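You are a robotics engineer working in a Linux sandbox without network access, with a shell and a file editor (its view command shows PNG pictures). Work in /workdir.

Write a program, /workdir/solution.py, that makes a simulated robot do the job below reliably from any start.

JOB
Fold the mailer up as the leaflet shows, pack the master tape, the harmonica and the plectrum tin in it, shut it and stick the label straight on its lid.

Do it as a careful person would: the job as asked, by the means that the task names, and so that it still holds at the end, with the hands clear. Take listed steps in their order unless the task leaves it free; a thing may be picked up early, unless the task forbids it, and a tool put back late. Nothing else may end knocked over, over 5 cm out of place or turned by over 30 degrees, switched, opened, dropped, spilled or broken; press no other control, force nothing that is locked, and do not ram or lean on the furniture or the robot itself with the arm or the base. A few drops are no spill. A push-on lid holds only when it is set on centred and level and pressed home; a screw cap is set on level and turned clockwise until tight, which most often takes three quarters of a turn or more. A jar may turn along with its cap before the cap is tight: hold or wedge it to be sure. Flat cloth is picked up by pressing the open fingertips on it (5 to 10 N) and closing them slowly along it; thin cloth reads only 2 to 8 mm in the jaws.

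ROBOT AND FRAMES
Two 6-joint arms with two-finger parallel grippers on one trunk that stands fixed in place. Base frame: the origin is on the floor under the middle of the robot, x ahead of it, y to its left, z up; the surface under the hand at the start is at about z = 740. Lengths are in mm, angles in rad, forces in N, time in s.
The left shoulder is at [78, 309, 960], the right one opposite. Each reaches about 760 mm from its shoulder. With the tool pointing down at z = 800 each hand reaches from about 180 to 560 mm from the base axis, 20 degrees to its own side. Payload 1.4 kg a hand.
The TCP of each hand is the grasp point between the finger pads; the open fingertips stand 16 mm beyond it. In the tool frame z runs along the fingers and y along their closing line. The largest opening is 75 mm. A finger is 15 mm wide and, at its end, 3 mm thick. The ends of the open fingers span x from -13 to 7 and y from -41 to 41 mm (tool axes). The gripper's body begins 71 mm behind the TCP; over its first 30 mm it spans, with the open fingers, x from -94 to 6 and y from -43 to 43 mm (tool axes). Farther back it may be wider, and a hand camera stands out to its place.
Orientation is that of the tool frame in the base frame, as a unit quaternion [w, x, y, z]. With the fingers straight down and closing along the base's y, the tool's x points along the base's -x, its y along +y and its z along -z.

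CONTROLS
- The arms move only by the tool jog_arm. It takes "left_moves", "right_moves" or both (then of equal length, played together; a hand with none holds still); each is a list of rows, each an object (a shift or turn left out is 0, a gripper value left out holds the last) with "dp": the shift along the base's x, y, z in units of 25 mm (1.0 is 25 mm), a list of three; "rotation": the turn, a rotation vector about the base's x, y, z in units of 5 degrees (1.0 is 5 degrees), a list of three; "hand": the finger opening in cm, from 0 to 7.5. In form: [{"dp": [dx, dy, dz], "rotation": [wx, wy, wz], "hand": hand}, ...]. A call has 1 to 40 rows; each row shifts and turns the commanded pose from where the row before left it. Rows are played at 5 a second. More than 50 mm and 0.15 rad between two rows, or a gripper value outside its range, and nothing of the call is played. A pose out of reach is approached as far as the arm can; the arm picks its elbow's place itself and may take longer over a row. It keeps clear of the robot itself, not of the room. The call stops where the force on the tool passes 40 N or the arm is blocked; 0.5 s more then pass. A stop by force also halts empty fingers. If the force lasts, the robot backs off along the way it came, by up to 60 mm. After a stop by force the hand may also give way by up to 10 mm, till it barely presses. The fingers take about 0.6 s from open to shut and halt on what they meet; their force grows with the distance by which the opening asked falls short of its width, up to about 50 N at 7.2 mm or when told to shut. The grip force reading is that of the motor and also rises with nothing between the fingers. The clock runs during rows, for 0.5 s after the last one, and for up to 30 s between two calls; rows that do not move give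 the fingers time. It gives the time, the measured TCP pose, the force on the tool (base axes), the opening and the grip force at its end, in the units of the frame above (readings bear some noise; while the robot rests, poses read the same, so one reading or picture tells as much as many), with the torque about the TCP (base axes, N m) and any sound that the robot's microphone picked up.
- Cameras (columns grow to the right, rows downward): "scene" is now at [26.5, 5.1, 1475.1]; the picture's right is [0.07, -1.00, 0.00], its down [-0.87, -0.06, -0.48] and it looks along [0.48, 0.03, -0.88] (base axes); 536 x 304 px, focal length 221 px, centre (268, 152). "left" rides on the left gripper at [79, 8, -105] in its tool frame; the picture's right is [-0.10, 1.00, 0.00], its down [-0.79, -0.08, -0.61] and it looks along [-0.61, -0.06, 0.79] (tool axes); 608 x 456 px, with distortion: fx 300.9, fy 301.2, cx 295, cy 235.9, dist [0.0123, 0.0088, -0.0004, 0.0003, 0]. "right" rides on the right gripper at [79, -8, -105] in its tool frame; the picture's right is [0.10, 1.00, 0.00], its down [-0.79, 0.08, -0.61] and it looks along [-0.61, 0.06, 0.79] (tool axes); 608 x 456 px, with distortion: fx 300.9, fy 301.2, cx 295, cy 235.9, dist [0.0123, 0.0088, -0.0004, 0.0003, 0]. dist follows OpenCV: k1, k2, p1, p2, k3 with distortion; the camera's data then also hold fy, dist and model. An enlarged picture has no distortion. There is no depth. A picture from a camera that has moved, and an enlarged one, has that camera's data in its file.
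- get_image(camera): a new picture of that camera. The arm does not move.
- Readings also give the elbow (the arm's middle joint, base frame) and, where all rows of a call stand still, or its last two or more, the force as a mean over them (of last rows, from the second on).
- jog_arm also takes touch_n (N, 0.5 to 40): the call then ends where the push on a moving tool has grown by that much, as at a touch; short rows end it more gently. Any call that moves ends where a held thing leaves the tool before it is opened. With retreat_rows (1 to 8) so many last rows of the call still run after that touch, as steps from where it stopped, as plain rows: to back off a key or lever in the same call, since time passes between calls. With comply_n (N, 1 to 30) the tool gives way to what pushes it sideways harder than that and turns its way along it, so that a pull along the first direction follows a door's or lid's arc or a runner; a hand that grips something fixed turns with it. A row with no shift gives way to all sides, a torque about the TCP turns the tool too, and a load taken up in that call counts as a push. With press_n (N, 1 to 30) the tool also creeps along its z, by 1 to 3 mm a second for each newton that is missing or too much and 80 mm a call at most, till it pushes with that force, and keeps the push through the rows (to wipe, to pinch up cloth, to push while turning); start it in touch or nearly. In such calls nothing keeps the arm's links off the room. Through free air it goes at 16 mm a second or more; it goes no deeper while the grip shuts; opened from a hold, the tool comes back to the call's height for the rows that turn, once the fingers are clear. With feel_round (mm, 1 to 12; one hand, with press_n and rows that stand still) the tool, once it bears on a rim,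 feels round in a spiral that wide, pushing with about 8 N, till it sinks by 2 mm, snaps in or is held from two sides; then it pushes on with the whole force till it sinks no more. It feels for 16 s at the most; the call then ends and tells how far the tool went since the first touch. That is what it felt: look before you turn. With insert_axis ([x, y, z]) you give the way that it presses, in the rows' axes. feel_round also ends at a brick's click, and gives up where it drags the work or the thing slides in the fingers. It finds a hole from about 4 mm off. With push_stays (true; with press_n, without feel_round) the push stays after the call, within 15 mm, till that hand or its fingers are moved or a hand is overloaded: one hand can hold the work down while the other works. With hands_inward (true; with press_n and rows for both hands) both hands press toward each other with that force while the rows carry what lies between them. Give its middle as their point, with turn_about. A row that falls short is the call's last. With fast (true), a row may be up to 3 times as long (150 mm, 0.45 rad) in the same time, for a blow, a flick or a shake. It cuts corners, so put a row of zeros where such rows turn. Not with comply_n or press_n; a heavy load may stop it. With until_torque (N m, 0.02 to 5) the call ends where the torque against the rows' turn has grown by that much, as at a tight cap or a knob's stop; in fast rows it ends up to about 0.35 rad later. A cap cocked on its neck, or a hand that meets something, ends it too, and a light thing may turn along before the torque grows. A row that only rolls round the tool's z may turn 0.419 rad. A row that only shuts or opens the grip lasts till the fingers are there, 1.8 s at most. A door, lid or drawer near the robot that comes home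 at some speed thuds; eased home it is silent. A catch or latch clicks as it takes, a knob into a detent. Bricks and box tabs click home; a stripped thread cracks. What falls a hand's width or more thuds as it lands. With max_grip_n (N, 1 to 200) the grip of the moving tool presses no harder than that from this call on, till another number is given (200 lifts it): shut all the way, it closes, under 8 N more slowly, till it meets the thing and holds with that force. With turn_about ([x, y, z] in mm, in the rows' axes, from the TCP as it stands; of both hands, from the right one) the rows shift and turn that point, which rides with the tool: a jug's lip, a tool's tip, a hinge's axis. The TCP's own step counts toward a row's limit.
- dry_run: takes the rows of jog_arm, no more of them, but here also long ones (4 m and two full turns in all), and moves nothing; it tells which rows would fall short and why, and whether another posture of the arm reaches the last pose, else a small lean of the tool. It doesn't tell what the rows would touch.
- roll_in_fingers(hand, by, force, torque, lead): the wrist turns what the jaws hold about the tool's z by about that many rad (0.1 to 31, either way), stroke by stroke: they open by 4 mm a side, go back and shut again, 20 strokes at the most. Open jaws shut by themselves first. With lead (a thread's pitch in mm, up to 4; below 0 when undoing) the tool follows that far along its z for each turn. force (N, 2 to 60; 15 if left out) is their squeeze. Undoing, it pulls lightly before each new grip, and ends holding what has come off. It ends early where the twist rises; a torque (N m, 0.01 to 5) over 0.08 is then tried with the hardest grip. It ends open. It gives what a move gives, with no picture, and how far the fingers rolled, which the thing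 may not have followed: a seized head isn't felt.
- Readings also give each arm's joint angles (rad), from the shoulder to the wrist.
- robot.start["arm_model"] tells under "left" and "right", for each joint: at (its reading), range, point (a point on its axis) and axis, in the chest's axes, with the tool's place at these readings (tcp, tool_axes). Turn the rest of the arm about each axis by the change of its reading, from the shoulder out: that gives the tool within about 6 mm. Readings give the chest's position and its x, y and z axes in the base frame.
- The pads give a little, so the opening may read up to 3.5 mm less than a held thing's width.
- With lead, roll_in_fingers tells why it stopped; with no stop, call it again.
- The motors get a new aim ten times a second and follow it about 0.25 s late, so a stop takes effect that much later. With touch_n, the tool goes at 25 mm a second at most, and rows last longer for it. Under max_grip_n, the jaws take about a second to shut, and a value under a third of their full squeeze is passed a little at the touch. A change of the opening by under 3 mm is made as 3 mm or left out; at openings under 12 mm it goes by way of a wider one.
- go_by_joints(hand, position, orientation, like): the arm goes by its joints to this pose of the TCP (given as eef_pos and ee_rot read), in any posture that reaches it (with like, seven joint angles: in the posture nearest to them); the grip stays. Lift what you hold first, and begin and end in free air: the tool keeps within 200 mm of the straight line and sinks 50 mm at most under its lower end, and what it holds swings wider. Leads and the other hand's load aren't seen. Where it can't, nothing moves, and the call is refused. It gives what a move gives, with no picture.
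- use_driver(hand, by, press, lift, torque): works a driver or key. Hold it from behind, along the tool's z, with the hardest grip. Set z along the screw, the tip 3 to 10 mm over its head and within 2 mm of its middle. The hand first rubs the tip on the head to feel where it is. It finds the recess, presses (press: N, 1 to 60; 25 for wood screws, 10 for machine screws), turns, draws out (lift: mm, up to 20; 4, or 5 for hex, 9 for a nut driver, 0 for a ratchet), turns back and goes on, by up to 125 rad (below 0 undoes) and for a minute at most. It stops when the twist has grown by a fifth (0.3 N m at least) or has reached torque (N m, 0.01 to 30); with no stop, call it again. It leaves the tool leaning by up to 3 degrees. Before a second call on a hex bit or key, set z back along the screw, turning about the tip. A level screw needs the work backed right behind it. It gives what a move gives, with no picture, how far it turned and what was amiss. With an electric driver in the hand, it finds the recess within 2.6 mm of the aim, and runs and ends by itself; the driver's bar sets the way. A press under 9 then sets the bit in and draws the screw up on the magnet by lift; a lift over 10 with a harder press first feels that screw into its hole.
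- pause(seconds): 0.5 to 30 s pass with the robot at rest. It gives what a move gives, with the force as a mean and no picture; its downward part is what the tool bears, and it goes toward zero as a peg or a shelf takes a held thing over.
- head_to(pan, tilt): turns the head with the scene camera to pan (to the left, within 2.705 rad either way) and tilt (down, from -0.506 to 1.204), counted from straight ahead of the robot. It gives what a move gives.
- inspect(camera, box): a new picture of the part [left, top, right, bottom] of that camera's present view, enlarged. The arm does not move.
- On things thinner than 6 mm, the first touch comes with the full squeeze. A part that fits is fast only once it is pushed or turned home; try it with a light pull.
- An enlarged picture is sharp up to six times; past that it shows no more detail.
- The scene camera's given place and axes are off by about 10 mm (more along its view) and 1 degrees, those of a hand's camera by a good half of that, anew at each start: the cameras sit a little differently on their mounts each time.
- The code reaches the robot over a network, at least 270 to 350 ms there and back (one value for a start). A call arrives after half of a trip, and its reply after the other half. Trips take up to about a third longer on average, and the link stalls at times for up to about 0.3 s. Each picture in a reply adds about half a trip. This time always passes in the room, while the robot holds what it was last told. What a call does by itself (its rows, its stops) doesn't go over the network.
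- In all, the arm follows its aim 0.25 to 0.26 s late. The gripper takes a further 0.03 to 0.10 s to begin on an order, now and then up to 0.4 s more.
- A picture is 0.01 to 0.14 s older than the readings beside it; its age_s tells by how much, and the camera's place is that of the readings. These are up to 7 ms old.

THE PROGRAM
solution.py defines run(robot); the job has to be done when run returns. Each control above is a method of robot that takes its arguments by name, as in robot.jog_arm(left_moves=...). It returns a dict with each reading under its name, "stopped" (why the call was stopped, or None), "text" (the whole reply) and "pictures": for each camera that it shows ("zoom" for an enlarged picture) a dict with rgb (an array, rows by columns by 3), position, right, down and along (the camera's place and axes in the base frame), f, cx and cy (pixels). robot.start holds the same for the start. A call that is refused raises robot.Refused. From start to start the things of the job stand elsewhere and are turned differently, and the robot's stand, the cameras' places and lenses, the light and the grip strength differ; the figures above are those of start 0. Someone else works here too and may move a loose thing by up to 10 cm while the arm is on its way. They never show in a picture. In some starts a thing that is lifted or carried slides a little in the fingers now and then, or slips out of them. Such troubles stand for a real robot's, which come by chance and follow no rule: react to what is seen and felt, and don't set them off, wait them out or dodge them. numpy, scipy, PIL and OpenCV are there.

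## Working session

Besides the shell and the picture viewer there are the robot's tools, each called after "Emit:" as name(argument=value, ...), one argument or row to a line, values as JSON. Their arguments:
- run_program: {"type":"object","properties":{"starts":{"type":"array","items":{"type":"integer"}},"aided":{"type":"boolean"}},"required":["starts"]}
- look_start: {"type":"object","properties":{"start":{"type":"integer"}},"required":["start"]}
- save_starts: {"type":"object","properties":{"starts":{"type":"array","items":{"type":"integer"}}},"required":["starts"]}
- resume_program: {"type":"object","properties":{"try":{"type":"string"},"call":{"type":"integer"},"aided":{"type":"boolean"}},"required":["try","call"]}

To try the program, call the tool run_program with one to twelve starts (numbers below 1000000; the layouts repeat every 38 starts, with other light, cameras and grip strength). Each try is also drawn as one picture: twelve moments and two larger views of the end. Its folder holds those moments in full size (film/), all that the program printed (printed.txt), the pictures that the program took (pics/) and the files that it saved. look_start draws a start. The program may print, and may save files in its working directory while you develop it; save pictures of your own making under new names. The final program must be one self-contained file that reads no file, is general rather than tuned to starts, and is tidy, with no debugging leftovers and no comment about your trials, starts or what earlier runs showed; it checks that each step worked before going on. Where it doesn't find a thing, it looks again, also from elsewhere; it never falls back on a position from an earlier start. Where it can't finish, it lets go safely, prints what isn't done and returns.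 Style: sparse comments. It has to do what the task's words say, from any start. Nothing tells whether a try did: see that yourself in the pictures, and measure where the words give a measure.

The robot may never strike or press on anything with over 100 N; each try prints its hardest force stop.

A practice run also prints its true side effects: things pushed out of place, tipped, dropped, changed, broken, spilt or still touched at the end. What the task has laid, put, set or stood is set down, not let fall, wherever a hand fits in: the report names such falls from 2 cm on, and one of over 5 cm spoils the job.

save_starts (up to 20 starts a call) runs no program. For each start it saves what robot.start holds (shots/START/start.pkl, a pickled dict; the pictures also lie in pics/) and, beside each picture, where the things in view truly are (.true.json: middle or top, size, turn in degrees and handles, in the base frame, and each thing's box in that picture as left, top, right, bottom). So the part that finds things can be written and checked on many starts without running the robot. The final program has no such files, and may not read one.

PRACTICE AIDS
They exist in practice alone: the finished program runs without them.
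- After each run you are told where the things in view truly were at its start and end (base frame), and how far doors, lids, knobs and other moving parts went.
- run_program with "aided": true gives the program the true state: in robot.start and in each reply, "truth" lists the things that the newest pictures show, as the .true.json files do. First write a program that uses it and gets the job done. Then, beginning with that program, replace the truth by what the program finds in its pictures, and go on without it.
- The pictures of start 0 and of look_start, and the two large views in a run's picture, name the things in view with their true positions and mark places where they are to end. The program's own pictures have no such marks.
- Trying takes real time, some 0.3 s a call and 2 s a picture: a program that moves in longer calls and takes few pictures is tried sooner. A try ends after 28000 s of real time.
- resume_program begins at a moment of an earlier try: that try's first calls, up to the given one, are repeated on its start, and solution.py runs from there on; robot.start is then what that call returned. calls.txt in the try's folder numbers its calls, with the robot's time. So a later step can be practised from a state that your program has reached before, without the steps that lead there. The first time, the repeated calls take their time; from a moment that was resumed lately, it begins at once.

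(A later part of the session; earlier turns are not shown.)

```bash
cd /workdir && cat arm.py rig.py geo.py
```

```text
from model import *
from functools import lru_cache

TABLE = 740.
HANDS = ('left', 'right')
FRICTION = np.radians([.35, .37, .34, .59, .65, .61])
LOAD_FRICTION = np.radians([.094, .094, .1, .33, .6, .5])
SAG = np.radians([0, .023, .033, 0, 0, 0])
STIFFNESS = np.array([80., 80., 80., 10., 10., 10.])
STRAIN = 74
DELAY = np.array([.3, .3, .3, .75, .75, .75])
FINGER = [(16, -4, 2.5), (-8, -28, 6), (-35, -54, 19), (-49, -78, 27), (-51, -93, 28), (-66, -93, 28)]
TIP, RAIL = np.array([1., 0, 16]), np.array([6., 0, -66])
MODEL_MEAN = np.r_[np.zeros(18), 0, 0, .08, .3, .3, .1, -.15, -.08, -.03, 0, -.05, -.07]
MODEL_SIGMA = np.r_[[10] * 3, 1, 1, 1.5, 1.5, 1, 1, 3, 2, 2, 4, 4, 10, [.5] * 3, .02, .05, .08, .15, .15, .1, [.1] * 6]


def block(x, y, z):
    return np.array([(a, b, c) for a in x for b in y for c in z], float)


BALL = np.vstack([np.eye(3), -np.eye(3), block(*[(-.58, .58)] * 3)])


def hand_parts(opening):
    """Convex pieces of the gripper and its camera, in the tool frame."""
    parts = []
    for s in (-1, 1):
        cuts = [block((x, 6), (s * opening / 2, s * (opening / 2 + t)), (z,)) for z, x, t in FINGER]
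        parts += [np.vstack(pair) for pair in zip(cuts, cuts[1:])]
    return parts + [block((-94, 6), (-44, 44), (-66, -86)), block((-73, -15), (-29, 29), (-86, -140)),
                    block((-94, -70), (-16, 16), (-86, -104)), block((-20, 70), (-12, 12), (-113, -123)),
                    block((66, 98), (-22, 22), (-102, -134))]


def filled(part, step=20):
    """Points throughout a piece that is given by its eight corners."""
    p = part.reshape(2, 2, 2, 3)
    for axis in range(3):
        a, b = np.moveaxis(p, axis, 0)
        p = np.moveaxis(np.linspace(a, b, int(np.abs(b - a).max() / step) + 2), 0, axis)
    return p.reshape(-1, 3)


@lru_cache(None)
def hand_points(opening):
    return np.vstack([filled(p) for p in hand_parts(opening)])


def arm_links(hand, q):
    """From the wrist's motor back to the shoulder: the ends of each link and its radius."""
    p, axes, T = chain(hand, q)
    ahead = axes[4] * SIDE[hand]
    return (p[4] + 42 * ahead, p[4] + 62 * ahead, 37), (apply(T, (-44, 0, -140)), p[4], 33), (p[4], p[3], 38), (p[3], p[2], 42), (p[2], p[1], 45)


def arm_points(hand, q, opening, links=5):
    balls = [np.linspace(a, b, int(np.linalg.norm(b - a) / 35) + 2)[:, None] + r * BALL for a, b, r in arm_links(hand, q)[:links]]
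    return np.vstack([apply(chain(hand, q)[2], hand_points(round(opening)))] + [p.reshape(-1, 3) for p in balls])


def gravity_torque(points, axes, T):
    masses = ((1, (points[1] + points[2]) / 2, 1.4), (2, (points[2] + points[3]) / 2, 1.), (3, points[4], .45),
              (4, points[5], .4), (5, apply(T, (-30, 0, -100)), .8))
    out = np.zeros(6)
    for last, c, m in masses:
        d = c - points[:last + 1]
        out[:last + 1] += .00981 * m * (d[:, 0] * axes[:last + 1, 1] - d[:, 1] * axes[:last + 1, 0])
    return out


def between(A, B, t):
    return pose(A[:3, 3] + t * (B[:3, 3] - A[:3, 3]), turn(t * rotvec(B[:3, :3] @ A[:3, :3].T)) @ A[:3, :3])


def gap(A, B):
    return np.linalg.norm(A[:3, 3] - B[:3, 3]), np.degrees(np.linalg.norm(rotvec(A[:3, :3] @ B[:3, :3].T)))


def read_pose(reply, hand):
    w = reply[hand + '_ee_rot']
    return pose(reply[hand + '_eef_pos'], Rot.from_quat([*w[1:], w[0]]).as_matrix())


class Arm:
    """One arm: what its motors read, where that truly puts the hand, and what to command."""
    load, contact = np.zeros((0, 3)), TIP

    def __init__(self, hand, reply):
        self.hand, self.side = hand, SIDE[hand]
        self.model = MODEL_MEAN.copy()
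        self.command = read_pose(reply, hand)
        self.mount = inv(self.command) @ View(reply['pictures'][hand]).T
        self.read(reply)
        self.grip = self.opening
        self.way = np.zeros(6)
        self.aim = self.at
        self.push = np.zeros(3)
        self.sightings, self.fingers, self.lost = [], None, False

    def read(self, reply):
        self.q = ik(self.hand, read_pose(reply, self.hand))[0]
        self.lag = ik(self.hand, self.command)[0] - self.q
        self.opening = reply[self.hand + '_opening']
        self.felt = np.array(reply.get(self.hand + '_mean force', reply[self.hand + '_wrist_force']))

    def true_pose(self, q, way, model=None):
        m = self.model if model is None else model
        off = m[6:12] + m[18:24] * gravity_torque(*chain(self.hand, q)) + m[24:] * way
        centre = pose((380, 0, 800))
        return centre @ nudge(m[:6]) @ inv(centre) @ chain(self.hand, q + np.radians(off))[2]

    @property
    def slack(self):
        return np.clip(np.degrees(self.lag) / .4, -1, 1)

    @property
    def at(self):
        return self.true_pose(self.q, self.slack)

    def lens(self, model=None):
        return self.mount @ nudge((self.model if model is None else model)[12:18])

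    def joints_for(self, T, way=0):
        N = T
        for _ in range(3):
            q, margin = ik(self.hand, N)
            N = N @ inv(self.true_pose(q, way)) @ T if margin > -.3 and np.allclose(chain(self.hand, q)[2], N, atol=1) else N
        return ik(self.hand, N)

    def margin(self, T):
        return self.joints_for(T)[1]

    def yielding(self, q, force, way=0):
        """How far each motor has to be driven past q for the joints to move this way and the hand to push with this force."""
        points, axes, T = chain(self.hand, q)
        torque, weight = np.cross(axes, apply(T, self.contact) - points) @ force / 1000, gravity_torque(points, axes, T)
        torque *= STRAIN / max(STRAIN, np.linalg.norm(self.compliance(q, 0 * TIP, self.contact) @ force))
        return torque / STIFFNESS + way * (FRICTION + LOAD_FRICTION * np.abs(torque - weight)) - SAG * weight

    def compliance(self, q, point=TIP, contact=TIP):
        """How far a point of the hand gives to a force on the contact, in mm/N."""
        points, axes, T = chain(self.hand, q)
        moved, pushed = (np.cross(axes, apply(T, p) - points) for p in (point, contact))
        return moved.T @ (pushed / STIFFNESS[:, None]) / 1000

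    def rows(self, poses, pushes):
        """Commanded poses that lead the joints' friction and delay, so that the hand itself follows the given ones."""
        path, drive = [self.q], []
        for T, push in zip(poses, pushes):
            q = self.joints_for(T, self.way)[0]
            self.way = np.clip(self.way + (q - path[-1]) / np.radians(.12), -1, 1)
            path.append(q)
            drive.append(q + self.yielding(q, push, self.way))
        for i in range(len(drive) - 1):
            drive[i] += DELAY * (path[i + 2] - path[i]) / 2
        return [chain(self.hand, np.clip(u, Q_LOW + .004, Q_HIGH - .004))[2] for u in drive]

    def links(self):
        return [np.vstack([a + 1.4 * r * BALL, b + 1.4 * r * BALL]) for a, b, r in arm_links(self.hand, ik(self.hand, self.at)[0])]
import re
from arm import *
from scipy.optimize import least_squares
from scipy.spatial import cKDTree

DOWN = np.array([0, 0, -1.])
UP = -DOWN
BODY = np.array([155, 850.])
BULK = np.array([(84, 0, -119, 28), (-41, 0, -54, 80.)])
LEVER = np.array([450, 450, 380, 250, 200, 100.])


class Failed(Exception):
    pass


def log(*a):
    pass


def body_room(T):
    """How far a hand is from where the robot would stop it for its own body."""
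    return ((apply(T, BULK[:, :3])[:, ::2] - BODY).max(1) - BULK[:, 3]).min()


class Rig:
    """Motion and pictures, in a frame in which the table top is level at z = TABLE."""

    def __init__(self, robot):
        self.robot, self.reply = robot, robot.start
        self.left, self.right = self.arms = [Arm(h, robot.start) for h in HANDS]
        self.head = View(robot.start['pictures']['scene'])
        self.head_fix, self.woods, self.things, self.empty = np.eye(4), {}, {}, {}
        self.clicks, self.tray_home, self.working = 0, None, self.right

    def call(self, name, **arguments):
        try:
            reply = getattr(self.robot, name)(**arguments)
        except self.robot.Refused as refusal:
            raise Failed(refusal)
        self.clicks += str(reply.get('heard')).count('click')
        return reply

    def move(self, goals, speed=30, spin=7, grip=None, push=None, rest=0, **options):
        """Lead the arms through lists of true poses, openings and fingertip forces; speed and spin are mm and degrees a row."""
        grip, push = grip or {}, push or {}
        goals = {a: [g] if isinstance(g, np.ndarray) else list(g) for a, g in goals.items()}
        for a in (*grip, *push):
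            goals.setdefault(a, [a.aim])
        forces = {a: np.reshape(push.get(a, a.push), (-1, 3)).astype(float) for a in goals}
        paths, pushes, marks = {a: [] for a in goals}, {a: [] for a in goals}, [0]
        for i in range(max(map(len, goals.values()))):
            legs = {a: (g[min(i, len(g) - 1)], forces[a][min(i, len(forces[a]) - 1)]) for a, g in goals.items()}
            n = int(np.ceil(max(max(*np.array(gap(a.aim, T)) / (speed, spin), np.linalg.norm(F - a.push) / 4, .5)
                                for a, (T, F) in legs.items()) - 1e-6))
            for a, (T, F) in legs.items():
                paths[a] += [between(a.aim, T, (k + 1) / n) for k in range(n)]
                pushes[a] += [a.push + (F - a.push) * (k + 1) / n for k in range(n)]
                a.aim, a.push = T, F
            marks.append(marks[-1] + n)
        openings = {a: np.interp(range(marks[-1] + 1), marks, [a.grip, *g]) if np.ndim(g) else [g] for a, g in grip.items()}
        for a in grip:
            a.grip = openings[a][-1]
        return self.play({a: a.rows(paths[a], pushes[a]) for a in goals}, openings, max(rest, any(map(np.ndim, grip.values()))), **options)

    def play(self, plans, openings, rest=0, **options):
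        """Send commanded poses and openings to the robot. After a harmless halt the rest is sent anew."""
        count, shortfall, jolts = max(map(len, plans.values())), 0, 0
        still = [a for a in self.arms if all(gap(a.command, T)[0] < 1 for T in plans.get(a, ()))]
        steps = [{a: (p[min(i, count - 1)], openings[a][i] if i < len(openings.get(a, ())) else None) for a, p in plans.items()}
                 for i in range(count + rest)]
        widths, places = {}, {a: a.at for a in self.arms if a not in plans}
        while steps:
            rows, marks = {a: [] for a in steps[0]}, []
            for i, step in enumerate(steps):
                n = int(max(max(np.array(gap(a.command, T)) / (49, 8.5)) for a, (T, _) in step.items())) + 1
                if len(marks) + n > 40:
                    break
                for a in rows:
                    T, width = step.get(a, (a.command, None))
                    row = {'dp': ((T[:3, 3] - a.command[:3, 3]) / 25 / n).round(5).tolist(),
                           'rotation': (np.degrees(rotvec(T[:3, :3] @ a.command[:3, :3].T)) / 5 / n).round(5).tolist()}
                    rows[a] += [row if width is None else dict(row, hand=float(np.clip(width, 0, 75)) / 10)] * n
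                    a.command = T
                marks += [(i, [a.command for a in self.arms])] * n
            self.reply = self.call('jog_arm', **{a.hand + '_moves': r for a, r in rows.items()}, **options)
            stopped = self.reply['stopped'] or ''
            short = re.findall(r'(left|right) hand out of reach.*row (\d+):.*short by ([\d.]+) mm', self.reply['text'])
            shortfall += sum(float(mm) + 3 for *_, mm in short)
            ends = [int(row) for row in re.findall(r'in row (\d+)', stopped) + [row for _, row, _ in short]]
            last, commands = marks[min([len(marks), *ends]) - 1]
            for a, T in zip(self.arms, commands):
                a.command = read_pose(self.reply, a.hand) if stopped else T
                a.lost |= bool(stopped or short)
                a.read(self.reply)
            jolt = 'force' in stopped and any(a.hand + ' hand' in stopped and np.linalg.norm(a.felt) < 28 for a in still)
            jolts += jolt
            harmless = not stopped or jolt or 'held thing left' in stopped and not any(len(a.load) for a in self.arms)
            if not harmless or jolts > 2:
                self.give_up(stopped)
            if shortfall > 25:
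                self.give_up('a hand could not get to its aim')
            if any(gap(a.at, T)[0] > 20 for a, T in places.items()):
                self.give_up('the hand that held the mailer has slipped')
            widths.update({a: width for step in steps[:last + 1] for a, (_, width) in step.items() if width is not None})
            steps = steps[last + (not stopped):]
            if stopped:
                steps[0] = {a: (steps[0].get(a, (T,))[0], widths.get(a)) for a, T in zip(self.arms, commands)}

    def give_up(self, reason):
        for a in self.arms:
            a.aim, a.way, a.push = a.at, np.zeros(6), np.zeros(3)
        raise Failed(reason)

    def resync(self, a):
        """In free air: give the arm an absolute aim, so that its commanded pose is known again."""
        T = read_pose(self.reply, a.hand)
        x, y, z, w = Rot.from_matrix(T[:3, :3]).as_quat()
        self.reply = self.call('go_by_joints', hand=a.hand, position=T[:3, 3].tolist(), orientation=[w, x, y, z],
                               like=list(self.reply[a.hand + '_joint angles']))
        a.command, a.lost = T, False
        a.read(self.reply)

    def swing(self, goals, **options):
        """Go straight in joint space."""
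        paths = {}
        for a, T in goals.items():
            q0, q1 = ik(a.hand, a.aim)[0], ik(a.hand, T)[0]
            paths[a] = [chain(a.hand, q0 + (q1 - q0) * t)[2] for t in np.linspace(0, 1, 5)[1:]]
        return self.move(paths, **{'speed': 45, 'spin': 8, **options})

    def travel(self, a, goal, obstacles, opening=None, **options):
        """Go through free air, round the obstacles and the other arm."""
        if a.lost:
            self.resync(a)
        self.working, other = a, self.arms[a is self.left]
        tree = cKDTree(np.vstack([obstacles, arm_points(other.hand, ik(other.hand, other.aim)[0], other.opening)]))
        width = max(a.opening, opening or 0)
        stops = [ik(a.hand, T)[0] for T in (a.aim, goal)]

        def room(q):
            T = chain(a.hand, q)[2]
            p = np.vstack([arm_points(a.hand, q, width), apply(T, a.load)])
            return min(tree.query(p, distance_upper_bound=40)[0].min(), p[:, 2].min() - TABLE, (p[:, ::2] - BODY).max(1).min(), body_room(T) + 12)

        def span(p, q):
            return np.linalg.norm((p - q) * LEVER)
        ends = [(q, room(q)) for q in stops]

        def roomy(q, wanted):
            return room(q) > min(wanted, *(r - 4 + span(q, end) / 8 for end, r in ends))

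        @lru_cache(None)
        def clear(i, j, wanted):
            way = np.linspace(stops[i], stops[j], int(span(stops[i], stops[j]) / 20) + 2)[1:-1]
            return all(roomy(q, wanted) for q in np.roll(way, len(way) // 2, 0))
        dice = np.random.default_rng(0)
        for wanted in (35, 35, 35, 24, 24, 14, 14, 6):
            routes = sorted(((0, i, j, 1) for i in range(len(stops)) for j in range(len(stops))),
                            key=lambda r: sum(span(stops[i], stops[j]) for i, j in zip(r, r[1:])))
            route = next((r for r in routes if all(clear(*sorted(r[k:k + 2]), wanted) for k in (0, 2, 1))), None)
            if route:
                break
            for _ in range(50):
                q = stops[0] + (stops[1] - stops[0]) * np.clip(dice.uniform(-.3, 1.3), 0, 1) + dice.normal(size=6) * dice.uniform(20, 130) / LEVER.clip(250)
                if min((q - Q_LOW).min(), (Q_HIGH - q).min(), q[2] - .4) > .09 and roomy(q, wanted + 3):
                    stops.append(q)
        else:
            raise Failed('the %s arm found no free way' % a.hand)
        way = [q for i, j in zip(route, route[1:]) if i != j for q in np.linspace(stops[i], stops[j], int(span(stops[i], stops[j]) / 80) + 2)[1:]]
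        log('travel', a.hand, route, wanted, len(stops), round(sum(span(stops[i], stops[j]) for i, j in zip(route, route[1:]))), [round(min(r, 99)) for _, r in ends])
        return self.move({a: [chain(a.hand, q)[2] for q in way]}, grip=None if opening is None else {a: opening}, **{'speed': 42, 'spin': 8, **options})

    def grip(self, a, opening, rest=3, **options):
        a.grip = opening
        self.play({a: [a.command]}, {a: [opening]}, rest, **options)

    def lead(self, a, steps, brace=None, most=4., stray=22, **options):
        """Go through (pose, expected force) steps, and learn from each miss what force the work really takes. A bracing arm pushes back."""
        extra = np.zeros(3)
        for T, push in steps:
            for _ in range(3):
                self.move({a: T}, push={a: push + extra, **({brace: -push - extra} if brace else {})}, rest=1, **options)
                miss = apply(T, TIP) - apply(a.at, TIP)
                log('lead', miss, extra, self.angles())
                if np.linalg.norm(miss) > stray:
                    raise Failed('the %s hand was held off its way' % a.hand)
                extra = extra + .6 * np.linalg.solve(a.compliance(a.q) + np.eye(3), miss)
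                extra *= most / max(np.linalg.norm(extra), most)
                if np.linalg.norm(miss) < 6:
                    break

    def look(self, camera, box=None):
        if box is None:
            reply = self.call('get_image', camera=camera)
        else:
            reply = self.call('inspect', camera=camera, box=[float(b) for b in box])
        view = View(next(iter(reply['pictures'].values())))
        if camera == 'scene':
            view.T = view.T @ self.head_fix
        else:
            a = self.arms[HANDS.index(camera)]
            view.T = a.at @ a.lens()
        hidden = np.zeros(view.size[::-1], np.uint8)
        parts = [block((100, 168), (-350, 350), (TABLE, 855))] * (camera == 'scene')
        for a in self.arms:
            hand = [apply(a.at, p) for p in hand_parts(a.opening)]
            parts += hand[:-3] if a.hand == camera else hand + a.links()
        for p in parts:
            if apply(inv(view.T), p)[:, 2].min() > 5:
                cv2.fillConvexPoly(hidden, cv2.convexHull(view.project(p).clip(-5e3, 5e3).astype(np.int32)), 1)
        view.hidden = cv2.dilate(hidden, np.ones((9, 9), np.uint8))
        if camera not in self.woods:
            self.woods[camera] = view.wood_tint(grid((360, -450), (760, 450), 8, TABLE))
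        view.wood = self.woods[camera]
        return view

    def turn_head(self, pan, tilt):
        self.call('head_to', pan=pan, tilt=tilt)
        self.head = self.look('scene')
        return self.head

    def zoom(self, points, margin=10):
        """An enlarged picture from the head that holds these points."""
        uv = self.head.project(np.array(points))
        lo, hi = uv.min(0) - margin, uv.max(0) + margin
        return self.look('scene', [*np.maximum(lo, 0), *np.minimum(hi, self.head.size)])


def grid(lo, hi, step, z):
    X, Y = np.meshgrid(np.arange(lo[0], hi[0], step), np.arange(lo[1], hi[1], step))
    return np.stack([X, Y, np.full(X.shape, z)], -1)


def level(x, y, yaw, z=TABLE):
    return pose((x, y, z), rz(np.radians(yaw)))


def yaw_of(T):
    return np.degrees(np.arctan2(T[1, 0], T[0, 0]))


def wrap(angle, period=360):
    return (angle + period / 2) % period - period / 2


def park_pose(a):
    return pose((250, 420 * a.side, 1000), tool_axes(DOWN, (-1, 0, 0)))
from rig import *

EDGE = np.array([-7, 2.8, 13.])


def flap_axes(lean, twist, spin, way):
    """Fingers down and closing across a crease; then spun, twisted along the crease and leaned outward (degrees)."""
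    lean, twist, spin = np.radians([lean, twist * way, spin * way])
    return ry(lean) @ rx(twist) @ rz(spin) @ tool_axes(DOWN, (0, -way, 0))


def placed(frame, point, R, tip=TIP):
    R = frame[:3, :3] @ R
    return pose(apply(frame, point) - R @ tip, R)


def crease(box, x, y, outward):
    return box @ level(x, y, outward, 1.5)


def polar(angle, r, y=0., behind=0.):
    return ry(-np.radians(angle)) @ (r, y, -behind)
```

```bash
cd /workdir && cat see.py room.py plan.py cal.py
```

```text
from geo import *
from collections import namedtuple

Thing = namedtuple('Thing', 'name size inside ring')
GROUND = dict(other=1, purple=0, wood=0, dark=.3, brown=.3, maroon=.3)
TAPE = Thing('master tape', (80, 58, 16), dict(red=1, maroon=.8, white=.4, grey=.4, brown=.3), dict(GROUND, maroon=.7))
TIN = Thing('plectrum tin', (60, 46, 16), dict(green=1, yellow=1, teal=.7, white=.35, grey=.35), GROUND)
HARMONICA = Thing('harmonica', (100, 27, 18), dict(white=1, grey=1, yellow=.8, brown=.8, dark=.3), dict(GROUND, dark=.7))
LABEL = Thing('label', (64, 90, 0), dict(white=1, grey=-.2), dict(white=1, teal=.3))
TRAY = Thing('tray', (138, 298, 8), dict(purple=1, red=.5, green=.5, white=.2, grey=.2, yellow=.3, brown=.2), dict(purple=1, maroon=1))


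def corners(thing):
    x, y, z = np.array(thing.size) / 2
    return block((-x, x), (-y, y), (-z, z))


def search(view, thing, z, near, reach):
    """The best place for a level thing whose middle is at height z, and how well it matches there."""
    step, half = min(thing.size[:2]) / 16, np.array(thing.size[:2]) / 2
    n = int(np.linalg.norm(half) / step) + 8
    points = grid(np.subtract(near[:2], reach + n * step), np.add(near[:2], reach + n * step), step, z + thing.size[2] / 2)
    uv = view.project(points)
    inside, ring = ((view.sample(view.weighed(**w), uv) * view.inside(uv)).astype('f4') for w in (dict(thing.inside, other=-.5), thing.ring))
    cells = grid((-n, -n), (n + 1, n + 1), 1, 0) * step
    best = (-9,)
    for yaw in range(0, 180, 6):
        out = (np.abs(cells @ rz(np.radians(yaw)))[..., :2] - half).max(-1) / step
        a, b = ((mask / mask.sum()).astype('f4') for mask in (out < 0, (out > 3) & (out < 6)))
        _, value, _, (i, j) = cv2.minMaxLoc(cv2.matchTemplate(inside, a, cv2.TM_CCORR) - cv2.matchTemplate(ring, b, cv2.TM_CCORR))
        best = max(best, (value, *points[j + n, i + n, :2], yaw))
    return level(*best[1:], z), best[0]


def fit_block(view, thing, state, sigma, reaches=(12, 8, 5, 3, 3)):
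    """Fit the outline of a block to its colours; returns its pose and the share of the outline that agrees."""
    image = np.sign(view.weighed(**dict(thing.inside, other=-1)))
    sigma, box = np.array(sigma, float), corners(thing)
    x = np.zeros(len(sigma))
    for reach in reaches:
        T = state(x * sigma)
        scale = view.f[0] / apply(inv(view.T), T[:3, 3])[2]
        hull = box[cv2.convexHull(view.project(apply(T, box)).astype('f4'), returnPoints=False)[:, 0]]
        pairs = [(p + (q - p) * t, unit(q - p)) for p, q in zip(hull, np.roll(hull, -1, 0)) if np.any(p != q)
                 for t in np.linspace(.12, .88, int(np.linalg.norm(q - p) / 4))]
        points, ways = np.array(pairs).transpose(1, 0, 2)
        uv = view.project(apply(T, points))
        d = view.project(apply(T, points + ways)) - uv
        n = d[:, ::-1] * (1, -1) / np.linalg.norm(d, axis=1, keepdims=True)
        line = uv[:, None] + np.linspace(-reach, reach, 21)[:, None] * scale * n[:, None]
        profile = view.sample(image, line) * view.inside(line)
        ok = (profile != 0).mean(1) > .9
        if ok.sum() < 8:
            return T, 0
        seen = uv + profile.mean(1, keepdims=True) * reach * scale * n

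        def errors(y):
            return np.sum((view.project(apply(state(y * sigma), points)) - seen) * n, 1)[ok] / scale
        x = least_squares(lambda y: np.r_[errors(y), y], x, loss='soft_l1', f_scale=reach / 4).x
    return state(x * sigma), np.sum(np.abs(errors(x)) < 2) / max(ok.sum(), .6 * len(ok))


def spot(view, thing, z, near, reach, expected=False):
    """Where the thing is, and whether its colours and its outline agree well enough with the picture."""
    T, match = search(view, thing, z, near, reach)
    T, share = fit_block(view, thing, lambda x: T @ level(*x, 0), (15, 15, 15))
    log('spot', thing.name, T[:3, 3], yaw_of(T), match, share)
    return T, match + share / 2 > (.45 if expected and np.linalg.norm(T[:2, 3] - near[:2]) < 15 else .65)
from see import *

MIDDLE = np.array([450., 0])


class Mailer:
    def __init__(self, T, angles=()):
        self.T, self.angles, self.contents, self.latched, self.doubts = T, dict(angles), [], [], []
        self.clicks = 0

    def outlines(self):
        return [apply(self.T @ P, [(x, y, 0) for x, y in PANELS[n][3]]) for n, P in panel_poses(self.angles).items()]

    def points(self):
        return np.vstack(self.outlines())

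    def cloud(self):
        return np.vstack([apply(self.T @ P, CLOUDS[n]) for n, P in panel_poses(self.angles).items()])

    def distance(self, T):
        return np.linalg.norm(self.points() - Mailer(T, self.angles).points(), axis=1).max()


def teal_score(view):
    return (2 * view.teal.astype('f4') - 1) * (view.hidden == 0)


def seek(view, m, reach, turn):
    """Coarse search for the mailer in its present shape; returns the share of it that shows teal."""
    step, n, eye = 5, 90, view.T[:3, 3]
    points = grid(m.T[:2, 3] - reach - n * step, m.T[:2, 3] + reach + n * step, step, TABLE)
    uv = view.project(points)
    score = (view.sample(teal_score(view), uv) * view.inside(uv)).astype('f4')
    best = (-np.inf,)
    for yaw in yaw_of(m.T) + np.arange(-turn, turn + 1, 4):
        shape = np.zeros((2 * n + 1, 2 * n + 1), np.uint8)
        for p in Mailer(level(*m.T[:2, 3], yaw), m.angles).outlines():
            shadow = eye + (p - eye) * (TABLE - eye[2]) / (p[:, 2:] - eye[2]) - m.T[:3, 3]
            cv2.fillPoly(shape, [np.round((shadow[:, :2] / step + n) * 8).astype(np.int32)], 1, shift=3)
        _, value, _, (i, j) = cv2.minMaxLoc(cv2.matchTemplate(score, shape.astype('f4'), cv2.TM_CCORR))
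        best = max(best, (value, value / shape.sum(), *points[j + n, i + n, :2], yaw))
    m.T = level(*best[2:])
    return best[1]


def find_table(view):
    """The frame of the table top and its extents."""
    tint = np.abs(view.tint - view.wood)
    wood = (tint[..., 0] < .14) & (tint[..., 1] < .035) & (tint[..., 2] < .45)
    score = np.where(wood, 1, view.weighed(-.7, teal=0, white=0, purple=0)).astype('f4')
    cells, best = grid((-450, -1100), (800, 1100), 10, 0), (-1e9,)
    for yaw in range(-20, 21, 2):
        uv = view.project(apply(level(*MIDDLE, yaw), cells))
        S = view.sample(score, uv) * view.inside(uv) - .01
        sums = (S[70:150].sum(0).cumsum(), 45), (S[:, 35:85].sum(1).cumsum(), 110)
        (x0, x1), (y0, y1) = [(c[:k].argmin() + 1, k + c[k:].argmax()) for c, k in sums]
        best = max(best, (S[y0:y1, x0:x1].sum(), yaw, *cells[y0, x0, :2], *cells[y1, x1, :2]))
    return level(*MIDDLE, best[1]), np.array(best[2:4]), np.array(best[4:])


def find_leaflet(view):
    points = grid((300, -600), (1000, 600), 10, TABLE)
    uv = view.project(points)
    white = (view.sample(view.weighed(white=1), uv) > .5) & view.inside(uv)
    _, parts, stats, _ = cv2.connectedComponentsWithStats(cv2.morphologyEx(white.astype(np.uint8), cv2.MORPH_OPEN, np.ones((2, 2))))
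    leaflet = np.isin(parts, 1 + np.flatnonzero(stats[1:, cv2.CC_STAT_AREA] > 200))
    front = points[leaflet & (leaflet.cumsum(1) < 3)]
    return np.vstack([front + (z / 6, 0, z) for z in range(0, 400, 15)])


def survey(rig, view):
    frame, lo, hi = rig.table = find_table(view)
    sides = [((hi[0], hi[0] + 1), (lo[1], hi[1]))] + [((lo[0], hi[0]), (y, y + 1)) for y in (lo[1] - 30, hi[1])]
    rig.things['walls'] = apply(frame, np.vstack([filled(block(x, y, (0, 600)), 30) for x, y in sides]))
    rig.things['leaflet'] = find_leaflet(view)


def on_table(rig, points):
    """How far the points lie inside the table's edge."""
    frame, lo, hi = rig.table
    p = apply(inv(frame), points)[..., :2]
    return np.minimum(p - lo, hi - p).min(-1)


def masked(view, m):
    view.hidden |= silhouette(view, m.T, m.angles)
    return view


def solid(T, x, y, height):
    return apply(level(*T[:2, 3], yaw_of(T)), filled(block(x, y, (0, height)), 10))


def tray_solid(T):
    return solid(T, (-70, 70), (-150, 150), 22)


def note_tray(rig, T):
    rig.tray, rig.things['tray'] = T, tray_solid(T)


def note_label(rig, T):
    rig.label = T if T[0, 1] > 0 else T @ level(0, 0, 180, 0)
    rig.things['feeder'] = np.vstack([solid(rig.label, (-60, 60), (-20, 98), 75), apply(rig.label, filled(corners(LABEL), 10))])


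def obstacles(rig, *without):
    return np.vstack([np.zeros((0, 3))] + [p for name, p in rig.things.items() if name not in without])
from room import *
from copy import copy
from itertools import product

ROOM = 25
PRESS_SPOTS = np.array([(x, y, 2) for x, y in both_sides([(190, 0), (135, 0), (85, -85), (85, 85), (80, 185), (30, 255), (35, -85), (35, 160), (50, 0)])])


def hand_axes(a, out=0, near=0, spin=0):
    """Fingers down, camera toward the robot; then spun, leaned toward the robot and leaned to the arm's own side."""
    out, near, spin = np.radians([out * a.side, near, spin * a.side])
    return rx(-out) @ ry(-near) @ rz(-spin) @ tool_axes(DOWN, (-1, 0, 0))


def tip_pose(point, R, tip=TIP):
    return pose(np.array(point, float) - R @ tip, R)


def raised(T, by):
    return pose(UP * by) @ T


def backed(T, by):
    return T @ pose((0, 0, -by))


def go(rig, m, a, T, opening=None, **options):
    rig.travel(a, T, np.vstack([m.cloud(), obstacles(rig)]), opening, **options)


def stand_by(rig, m, *arms):
    for a in arms or rig.arms:
        go(rig, m, a, tip_pose((290, 260 * a.side, TABLE + 200), hand_axes(a, 46, 22, 60)), rest=1)


def room_at(tree, a, T, opening=0, push=0 * UP, margin=0):
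    """The least room in mm that a hand has: to things, to the robot's body and, at 3 mm a degree, to the joints' limits."""
    q, play = a.joints_for(T)
    u, hand = q + a.yielding(q, push), arm_points(a.hand, ik(a.hand, T)[0], opening, 2)
    return min(3 * np.degrees(min(play, (u - Q_LOW).min(), (Q_HIGH - u).min())),
               body_room(chain(a.hand, u)[2]) + 5, tree.query(hand, distance_upper_bound=ROOM + margin)[0].min() - margin)


class Cramped(Exception):
    pass


class Phantom(Arm):
    at = property(lambda self: self.aim)


class Rehearsal:
    """Stands in for the rig: moves nothing, and keeps the least room that a piece of work leaves."""

    def __init__(self, rig, m, tree, needed):
        vars(self).update(vars(rig), things=dict(rig.things), m=m, tree=tree, needed=needed, room=ROOM, heard=0)
        self.left, self.right = self.arms = [copy(a) for a in rig.arms]
        for a in self.arms:
            a.__class__ = Phantom

    @property
    def clicks(self):
        self.heard += 2
        return self.heard

    def angles(self): return ''
    def zoom(self, *a, **k): pass
    look = show = watch = zoom

    def note(self, room):
        self.room = min(self.room, room)
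        if self.room <= self.needed:
            raise Cramped

    def move(self, goals, grip=None, push=None, **_):
        for a, opening in (grip or {}).items():
            self.grip(a, np.max(opening))
        for a, poses in goals.items():
            poses, pushes = np.reshape(poses, (-1, 4, 4)), np.reshape((push or {}).get(a, a.push), (-1, 3))
            for i, T in enumerate(poses):
                a.aim, a.push = T, pushes[min(i, len(pushes) - 1)]
                self.note(room_at(self.tree, a, T, a.opening, a.push))

    def travel(self, a, goal, _, opening=None, **__):
        self.move({a: goal}, {a: a.opening if opening is None else opening}, {a: 0 * UP})

    def lead(self, a, steps, **_):
        self.move({a: [T for T, _ in steps]}, push={a: [F for _, F in steps]})

    def grip(self, a, opening, *_, **__):
        a.opening = max(opening, 5)


def choose(rig, m, work, options, things=None):
    """Rehearse the work for (cost, arguments) options; returns the arguments that leave most room for their cost, and that room."""
    tree, best = cKDTree(obstacles(rig) if things is None else things), (-np.inf, None, None)
    for cost, arguments in sorted(options, key=lambda o: o[0]):
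        if ROOM - cost <= best[0]:
            break
        trial = Rehearsal(rig, Mailer(m.T, m.angles), tree, best[0] + cost)
        try:
            work(trial, trial.m, *arguments)
            best = (trial.room - cost, arguments, trial.room)
        except Cramped:
            pass
    return best[1:]


def places(x, y, yaw):
    return [(np.linalg.norm((dx, dy / 2, 4 * turn)) / 8, level(x + dx, y + dy, yaw + turn))
            for dx, dy, turn in product(range(-45, 46, 15), range(-160, 161, 20), (-10, -5, 0, 5, 10))]


def place_for(rig, m, options, *steps, things=None):
    """Where the mailer should stand for these steps, and the room that it leaves there."""
    def work(rig, m, T):
        m.T = T
        rig.note(on_table(rig, T[:3, 3]) - 40)
        rig.note(rig.tree.query(m.cloud()[::2], distance_upper_bound=ROOM)[0].min() + 5)
        for step in steps:
            step(rig, m)
    (T,), room = choose(rig, m, work, [(cost, (T,)) for cost, T in options], things)
    log('place', len(options), T[:2, 3], yaw_of(T), 'room', room)
    return T, room


def slide_path(rig, m, goal):
    """Poses that lead the mailer to the goal, turning it about its middle, clear of the things round it."""
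    shape = apply(inv(m.T), m.cloud())[::3]
    middle, tree = shape.mean(0) * (1, 1, 0), cKDTree(obstacles(rig, 'walls'))
    ends, paths = [apply(T, middle)[:2] for T in (m.T, goal)], []
    least = wrap(yaw_of(goal) - yaw_of(m.T))
    for turn in (least, least - 360 * np.sign(least))[:1 + (abs(least) > 100)]:
        yaws = yaw_of(m.T) + np.linspace(0, turn, int(max(abs(turn) / 9, gap(goal, m.T)[0] / 30)) + 3)

        def poses(x):
            return [level(*p, yaw) @ pose(-middle) for p, yaw in zip([*x.reshape(-1, 2), ends[1]], yaws[1:])]

        def costs(x):
            near = [np.maximum(25 - tree.query(apply(T, shape), distance_upper_bound=25)[0], 0) for T in poses(x)]
            return np.r_[np.diff([ends[0], *x.reshape(-1, 2), ends[1]], axis=0).ravel(), np.linalg.norm(near, 4, axis=1)]
        result = least_squares(costs, np.linspace(*ends, len(yaws))[1:-1].ravel(), diff_step=3e-3, max_nfev=8)
        paths.append((result.cost + 20 * abs(turn), poses(result.x)))
    return min(paths, key=lambda p: p[0])[1]


def pressing(a, p):
    """The shut fingers lean so that the edge of one pad lies on the card."""
    x, y = p[0] - 60, p[1] * a.side - 300
    heading = np.clip(np.degrees(np.arctan2(y, x)) - np.interp(np.hypot(x, y), (200, 500), (90, 0)), -90, 15)
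    return tip_pose(p, rot(UP, (heading + 90) * a.side) @ hand_axes(a, 42))


def press_spots(rig, m, path):
    """How far along the path two fingertips can lead the flat blank in one go, and their poses on the way."""
    tree = cKDTree(obstacles(rig))
    tracks = np.array([apply(T, PRESS_SPOTS) for T in (m.T, *path[:6])])

    pushes = np.stack([drag_forces(track) for track in tracks.swapaxes(0, 1)], 1)

    def room(a, p, push):
        T = pressing(a, p)
        strain = np.linalg.norm(a.compliance(ik(a.hand, T)[0], 0 * TIP) @ (11 * DOWN))
        return min(room_at(tree, a, T, 0, push), room_at(tree, a, T, 0, 11 * DOWN), on_table(rig, p) - 10, 15 - (strain - STRAIN) / 4)
    fits = [np.minimum.accumulate([[room(a, *spot) for spot in zip(*stage)] for stage in zip(tracks, pushes)]) for a in rig.arms]
    apart = np.minimum.accumulate(tracks[:, :, None, 1] - tracks[:, None, :, 1])
    worth = np.minimum(np.minimum(fits[0][:, :, None], fits[1][:, None]), 15) * 20 + np.linalg.norm(PRESS_SPOTS[:, None] - PRESS_SPOTS, axis=2)
    worth = (worth + apart.clip(None, 250) / 3 + 40 * np.arange(len(worth))[:, None, None])[1:]
    for n, i, j in zip(*np.unravel_index(np.argsort(-worth, None), worth.shape)):
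        if apart[n + 1, i, j] > 40 and all(hand_gap(rig, *map(pressing, rig.arms, track[[i, j]])) > 45 for track in tracks[:n + 2]):
            log('spots', n + 1, len(path), PRESS_SPOTS[i], PRESS_SPOTS[j], fits[0][n + 1, i], fits[1][n + 1, j], apart[n + 1, i, j])
            return path[n], {a: [pressing(a, p) for p in tracks[:n + 2, k]] for a, k in zip(rig.arms, (i, j))}
    raise Failed('the hands found no room on the blank')


def hand_gap(rig, *poses):
    left, right = (arm_points(a.hand, ik(a.hand, T)[0], 0) for a, T in zip(rig.arms, poses))
    return cKDTree(left).query(right, distance_upper_bound=60)[0].min()


def drag_forces(track):
    return np.array([11 * (DOWN + .5 * unit(d + 1e-6)) for d in np.gradient(track, axis=0)])


def drag(rig, poses):
    """Press the fingertips on the card and slide it over the table."""
    rig.move({a: raised(p[0], 14) for a, p in poses.items()}, speed=20)
    rig.move({a: [p[0]] * 2 for a, p in poses.items()}, push={a: [DOWN * 0, DOWN * 11] for a in poses}, speed=6, rest=1)
    rig.move(poses, push={a: drag_forces([apply(T, TIP) for T in p]) for a, p in poses.items()}, speed=11, rest=2)
    rig.move({a: [raised(p[-1], z) for z in (0, 6, 70)] for a, p in poses.items()}, push={a: [DOWN * 2, DOWN * 0] for a in poses}, speed=20)
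from plan import *


def calibrate_head(rig, m):
    """Fit the head camera and the flat blank to each other."""
    box, uv = m.T, rig.head.project(m.points())
    lo, hi = np.maximum(uv.min(0) - 8, 0), np.minimum(uv.max(0) + 8, rig.head.size)
    mid = (lo[1] + hi[1]) / 2
    views = [rig.look('scene', (lo[0], top, hi[0], bottom)) for top, bottom in ((lo[1], mid), (mid, hi[1]))]
    x, _, good, total = fit(views, lambda x: (box @ level(*x[:3], 0), {}, [v.T @ nudge(x[3:]) for v in views]),
                            [30, 30, 10, 6, 6, 10, .7, .7, .7], (30, 20, 12, 8, 5, 3, 3))
    log('head', x, good, total)
    if good < .6 * total or good < 150:
        return False
    rig.head_fix, rig.head.T, m.T = rig.head_fix @ nudge(x[3:]), rig.head.T @ nudge(x[3:]), box @ level(*x[:3], 0)
    return True


def viewing_pose(target, distance, R):
    return pose(np.array(target) - R @ (np.array([79, 0, -105]) + distance * np.array([-.61, 0, .79])), R)


def sight_blank(rig, a, box):
    view = rig.look(a.hand)
    A = view.T @ inv(a.mount)
    x, C, good, total = fit([view], lambda x: (box, {}, [A @ nudge(x) @ a.mount]), [12] * 3 + [4] * 3,
                            (40, 30, 20, 10, 6, 4, 3, 3) if len(a.sightings) < 2 else (24, 14, 8, 4, 3, 3))
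    log('sight', a.hand, x, good, total)
    if good > .6 * total and good > 90:
        a.sightings.append((a.q, a.slack, A @ nudge(x), np.linalg.cholesky(C + np.diag([.3] * 3 + [.07] * 3) ** 2)))
        refit_arm(a)


def sight_fingers(rig, a):
    """Find the open fingertips in the hand's own picture: that ties the camera to them."""
    view = rig.look(a.hand, (165, 160, 425, 290))
    points, ways = [], []
    for s in (-1, 1):
        edge = (np.array([(6, 5.7, -6), (6, 2.5, 14.5), (6, 0, 16), (-4, 0, 16), (-24, 0, -4)]) + (0, a.opening / 2, 0)) * (1, s, 1)
        for i, n in ((0, 8), (2, 4), (3, 8)):
            points += [edge[i] + (edge[i + 1] - edge[i]) * t for t in np.linspace(.2, .8, n)]
            ways += [unit(edge[i + 1] - edge[i]) * s] * n
    points, ways = np.array(points), np.array(ways)
    light, x = np.log(view.smooth.mean(-1) + 6), np.zeros(6)

    def pixels(x, p=points):
        return view.project(p, a.mount @ nudge(x * MODEL_SIGMA[12:18]))

    def misses(x):
        return np.sum((pixels(x) - seen) * n, 1)
    for reach in (36, 24, 14, 8, 4, 4):
        uv = pixels(x)
        d = pixels(x, points + ways) - uv
        n = d[:, ::-1] * (-1, 1) / np.linalg.norm(d, axis=1, keepdims=True)
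        steps = np.arange(-reach - 2, reach + 2.1, .5)
        profile = view.sample(light, uv[:, None] + steps[:, None] * n[:, None])
        rise = np.minimum(profile[:, 6:-2] - profile[:, 2:-6], 1) * (profile[:, :-8] < view.wood[2] - .35)
        seen, keep = uv + steps[4:-4][rise.argmax(1), None] * n, rise.max(1) > .12
        for _ in range(3):
            weights = keep / (2 + 8 * (misses(x) / reach) ** 2)
            x = least_squares(lambda x: np.r_[misses(x) * weights, x], x).x
    keep &= np.abs(misses(x)) < 2.5
    log('fingers', a.hand, x * MODEL_SIGMA[12:18], keep.sum(), len(keep))
    if keep.mean() > .8:
        a.fingers = (view.f, view.c, points[keep], seen[keep], n[keep])
        a.model[12:18] = x * MODEL_SIGMA[12:18]


def refit_arm(a):
    def errors(y):
        m = MODEL_MEAN + y * MODEL_SIGMA
        out = [y]
        if a.fingers:
            f, c, points, seen, n = a.fingers
            p = apply(inv(a.lens(m)), points)
            out.append(np.sum((p[:, :2] / p[:, 2:] * f + c - seen) * n, 1) / 4)
        for q, way, seen, L in a.sightings:
            E = inv(seen) @ a.true_pose(q, way, m) @ a.lens(m) @ inv(a.mount)
            out.append(np.linalg.solve(L, np.r_[E[:3, 3], np.degrees(rotvec(E[:3, :3]))]))
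        return np.concatenate(out)
    before = a.at
    result = least_squares(errors, (a.model - MODEL_MEAN) / MODEL_SIGMA, loss='soft_l1', f_scale=2.5, max_nfev=6)
    a.model = MODEL_MEAN + result.x * MODEL_SIGMA
    a.aim = a.at @ inv(before) @ a.aim
    return result.cost


def calibrate_arm(rig, m, a):
    """Look at the flat blank from many postures and fit the arm's errors."""
    centre, tree = apply(m.T, (0, 30, 0)), cKDTree(obstacles(rig))
    away = unit(centre - (60, 300 * a.side, TABLE))
    a.sightings = []
    for lean, tilt, roll, distance in ((0, 0, 0, 300), (10, 30, -50, 240), (-35, 20, -80, 230), (-40, -30, 10, 200),
                                       (0, -35, 70, 230), (-25, 10, 95, 220), (5, 40, 30, 230), (-5, -10, -30, 190),
                                       (-45, 35, 40, 210), (-20, -35, -70, 230)):
        for shrink, short in sorted(product((1, .8, .6, .4), (0, 50, 100, 150, 200)), key=lambda o: o[1] / 240 - o[0]):
            R = rz(np.arctan2(away[1], away[0])) @ rot((0, 1, 0), lean * shrink) @ rot((1, 0, 0), tilt * shrink) @ rot(UP, roll * shrink)
            T = viewing_pose(centre - short * away, distance, R @ tool_axes(DOWN, (-1, 0, 0)))
            T[2, 3] += max(0, TABLE + 110 - apply(T, hand_points(0))[:, 2].min())
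            if room_at(tree, a, T, margin=30) > 15 and (T[:3, :3] @ (-.61, 0, .79))[2] < -.55:
                go(rig, m, a, T, 0 if a.fingers else 75, rest=1)
                if not a.fingers:
                    sight_fingers(rig, a)
                sight_blank(rig, a, m.T)
                break
    go(rig, m, a, park_pose(a), rest=1)
    log('arm', a.hand, len(a.sightings), refit_arm(a), a.model[:18])
    return len(a.sightings) >= 5


def refine(m, views, free, slop):
    k = 3 + len(free)

    def state(x):
        angles = {**m.angles, **{n: m.angles.get(n, 0) + d for n, d in zip(free, x[3:])}}
        return m.T @ level(*x[:3], 0), angles, [v.T @ nudge(x[k + 6 * i:]) for i, v in enumerate(views)]
    loose = [s for i in range(len(views)) for s in ([1.5] * 3 + [.4] * 3 if i else [1] * 3 + [.1] * 3)]
    x, C, good, total = fit(views, state, [*slop, *free.values(), *loose], (30, 20, 12, 7, 4, 3))
    m.T, m.angles, _ = state(x)
    log('locate', m.T[:2, 3], yaw_of(m.T), {n: round(m.angles[n]) for n in free}, 'moved', x[:3], 'sd', np.sqrt(np.diag(C))[:k], good, total)
    return good / max(total, 40)


def sight_mailer(rig, guesses, free, slop, hands):
    """The guess that fits new pictures best, and the share of its outline that shows in them."""
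    views = [rig.zoom(np.vstack([g.points() for g in guesses])), *map(rig.look, hands)]
    return max(((g, refine(g, views, free, slop)) for g in guesses), key=lambda o: o[1])


def locate(rig, m, free=None, slop=(8, 8, 3), hands=HANDS, rivals=(), least=.5):
    """Fit the mailer's place and the angles of the free panels, which may also stand as in the rivals. Returns how far it was off."""
    for reach, turn in ((0, 0), (150, 60), (300, 180)):
        start = Mailer(m.T, m.angles)
        if reach:
            seek(rig.look('scene'), start, reach, turn)
        seen, share = sight_mailer(rig, [Mailer(start.T, {**m.angles, **r}) for r in ({}, *rivals)], free or {}, slop, hands)
        if share > (.5 if reach else least):
            moved = seen.distance(m.T)
            m.T, m.angles = seen.T, seen.angles
            log('   truth', rig.truth.get('mailer', {}).get('centre'), rig.truth.get('mailer', {}).get('yaw'), rig.angles())
            return moved
    raise Failed('the mailer could not be made out')


def confirm(rig, m):
    """With the hands poised over it, the mailer has to be where it was."""
    if not isinstance(rig, Rehearsal):
        seen, share = sight_mailer(rig, [Mailer(m.T, m.angles)], {}, (8, 8, 3), HANDS)
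        if share < .35 or seen.distance(m.T) > 18:
            raise Failed('the mailer is no longer where it was')


def slide(rig, m, end, poses):
    for a, p in poses.items():
        go(rig, m, a, raised(p[0], 70), 0, rest=1)
    confirm(rig, m)
    drag(rig, poses)
    m.T = end
    stand_by(rig, m, *poses)
    locate(rig, m, slop=(20, 20, 8))


def slide_blank(rig, m, goal):
    slide(rig, m, *press_spots(rig, m, slide_path(rig, m, goal)))


def slide_by_floor(rig, m, goal):
    path = [m.T, *slide_path(rig, m, goal)[:7]]
    touch = inv(m.T) @ tip_pose(apply(m.T, (0, -5, 2)), hand_axes(rig.left, 42))
    slide(rig, m, path[-1], {rig.left: [T @ touch for T in path]})
```

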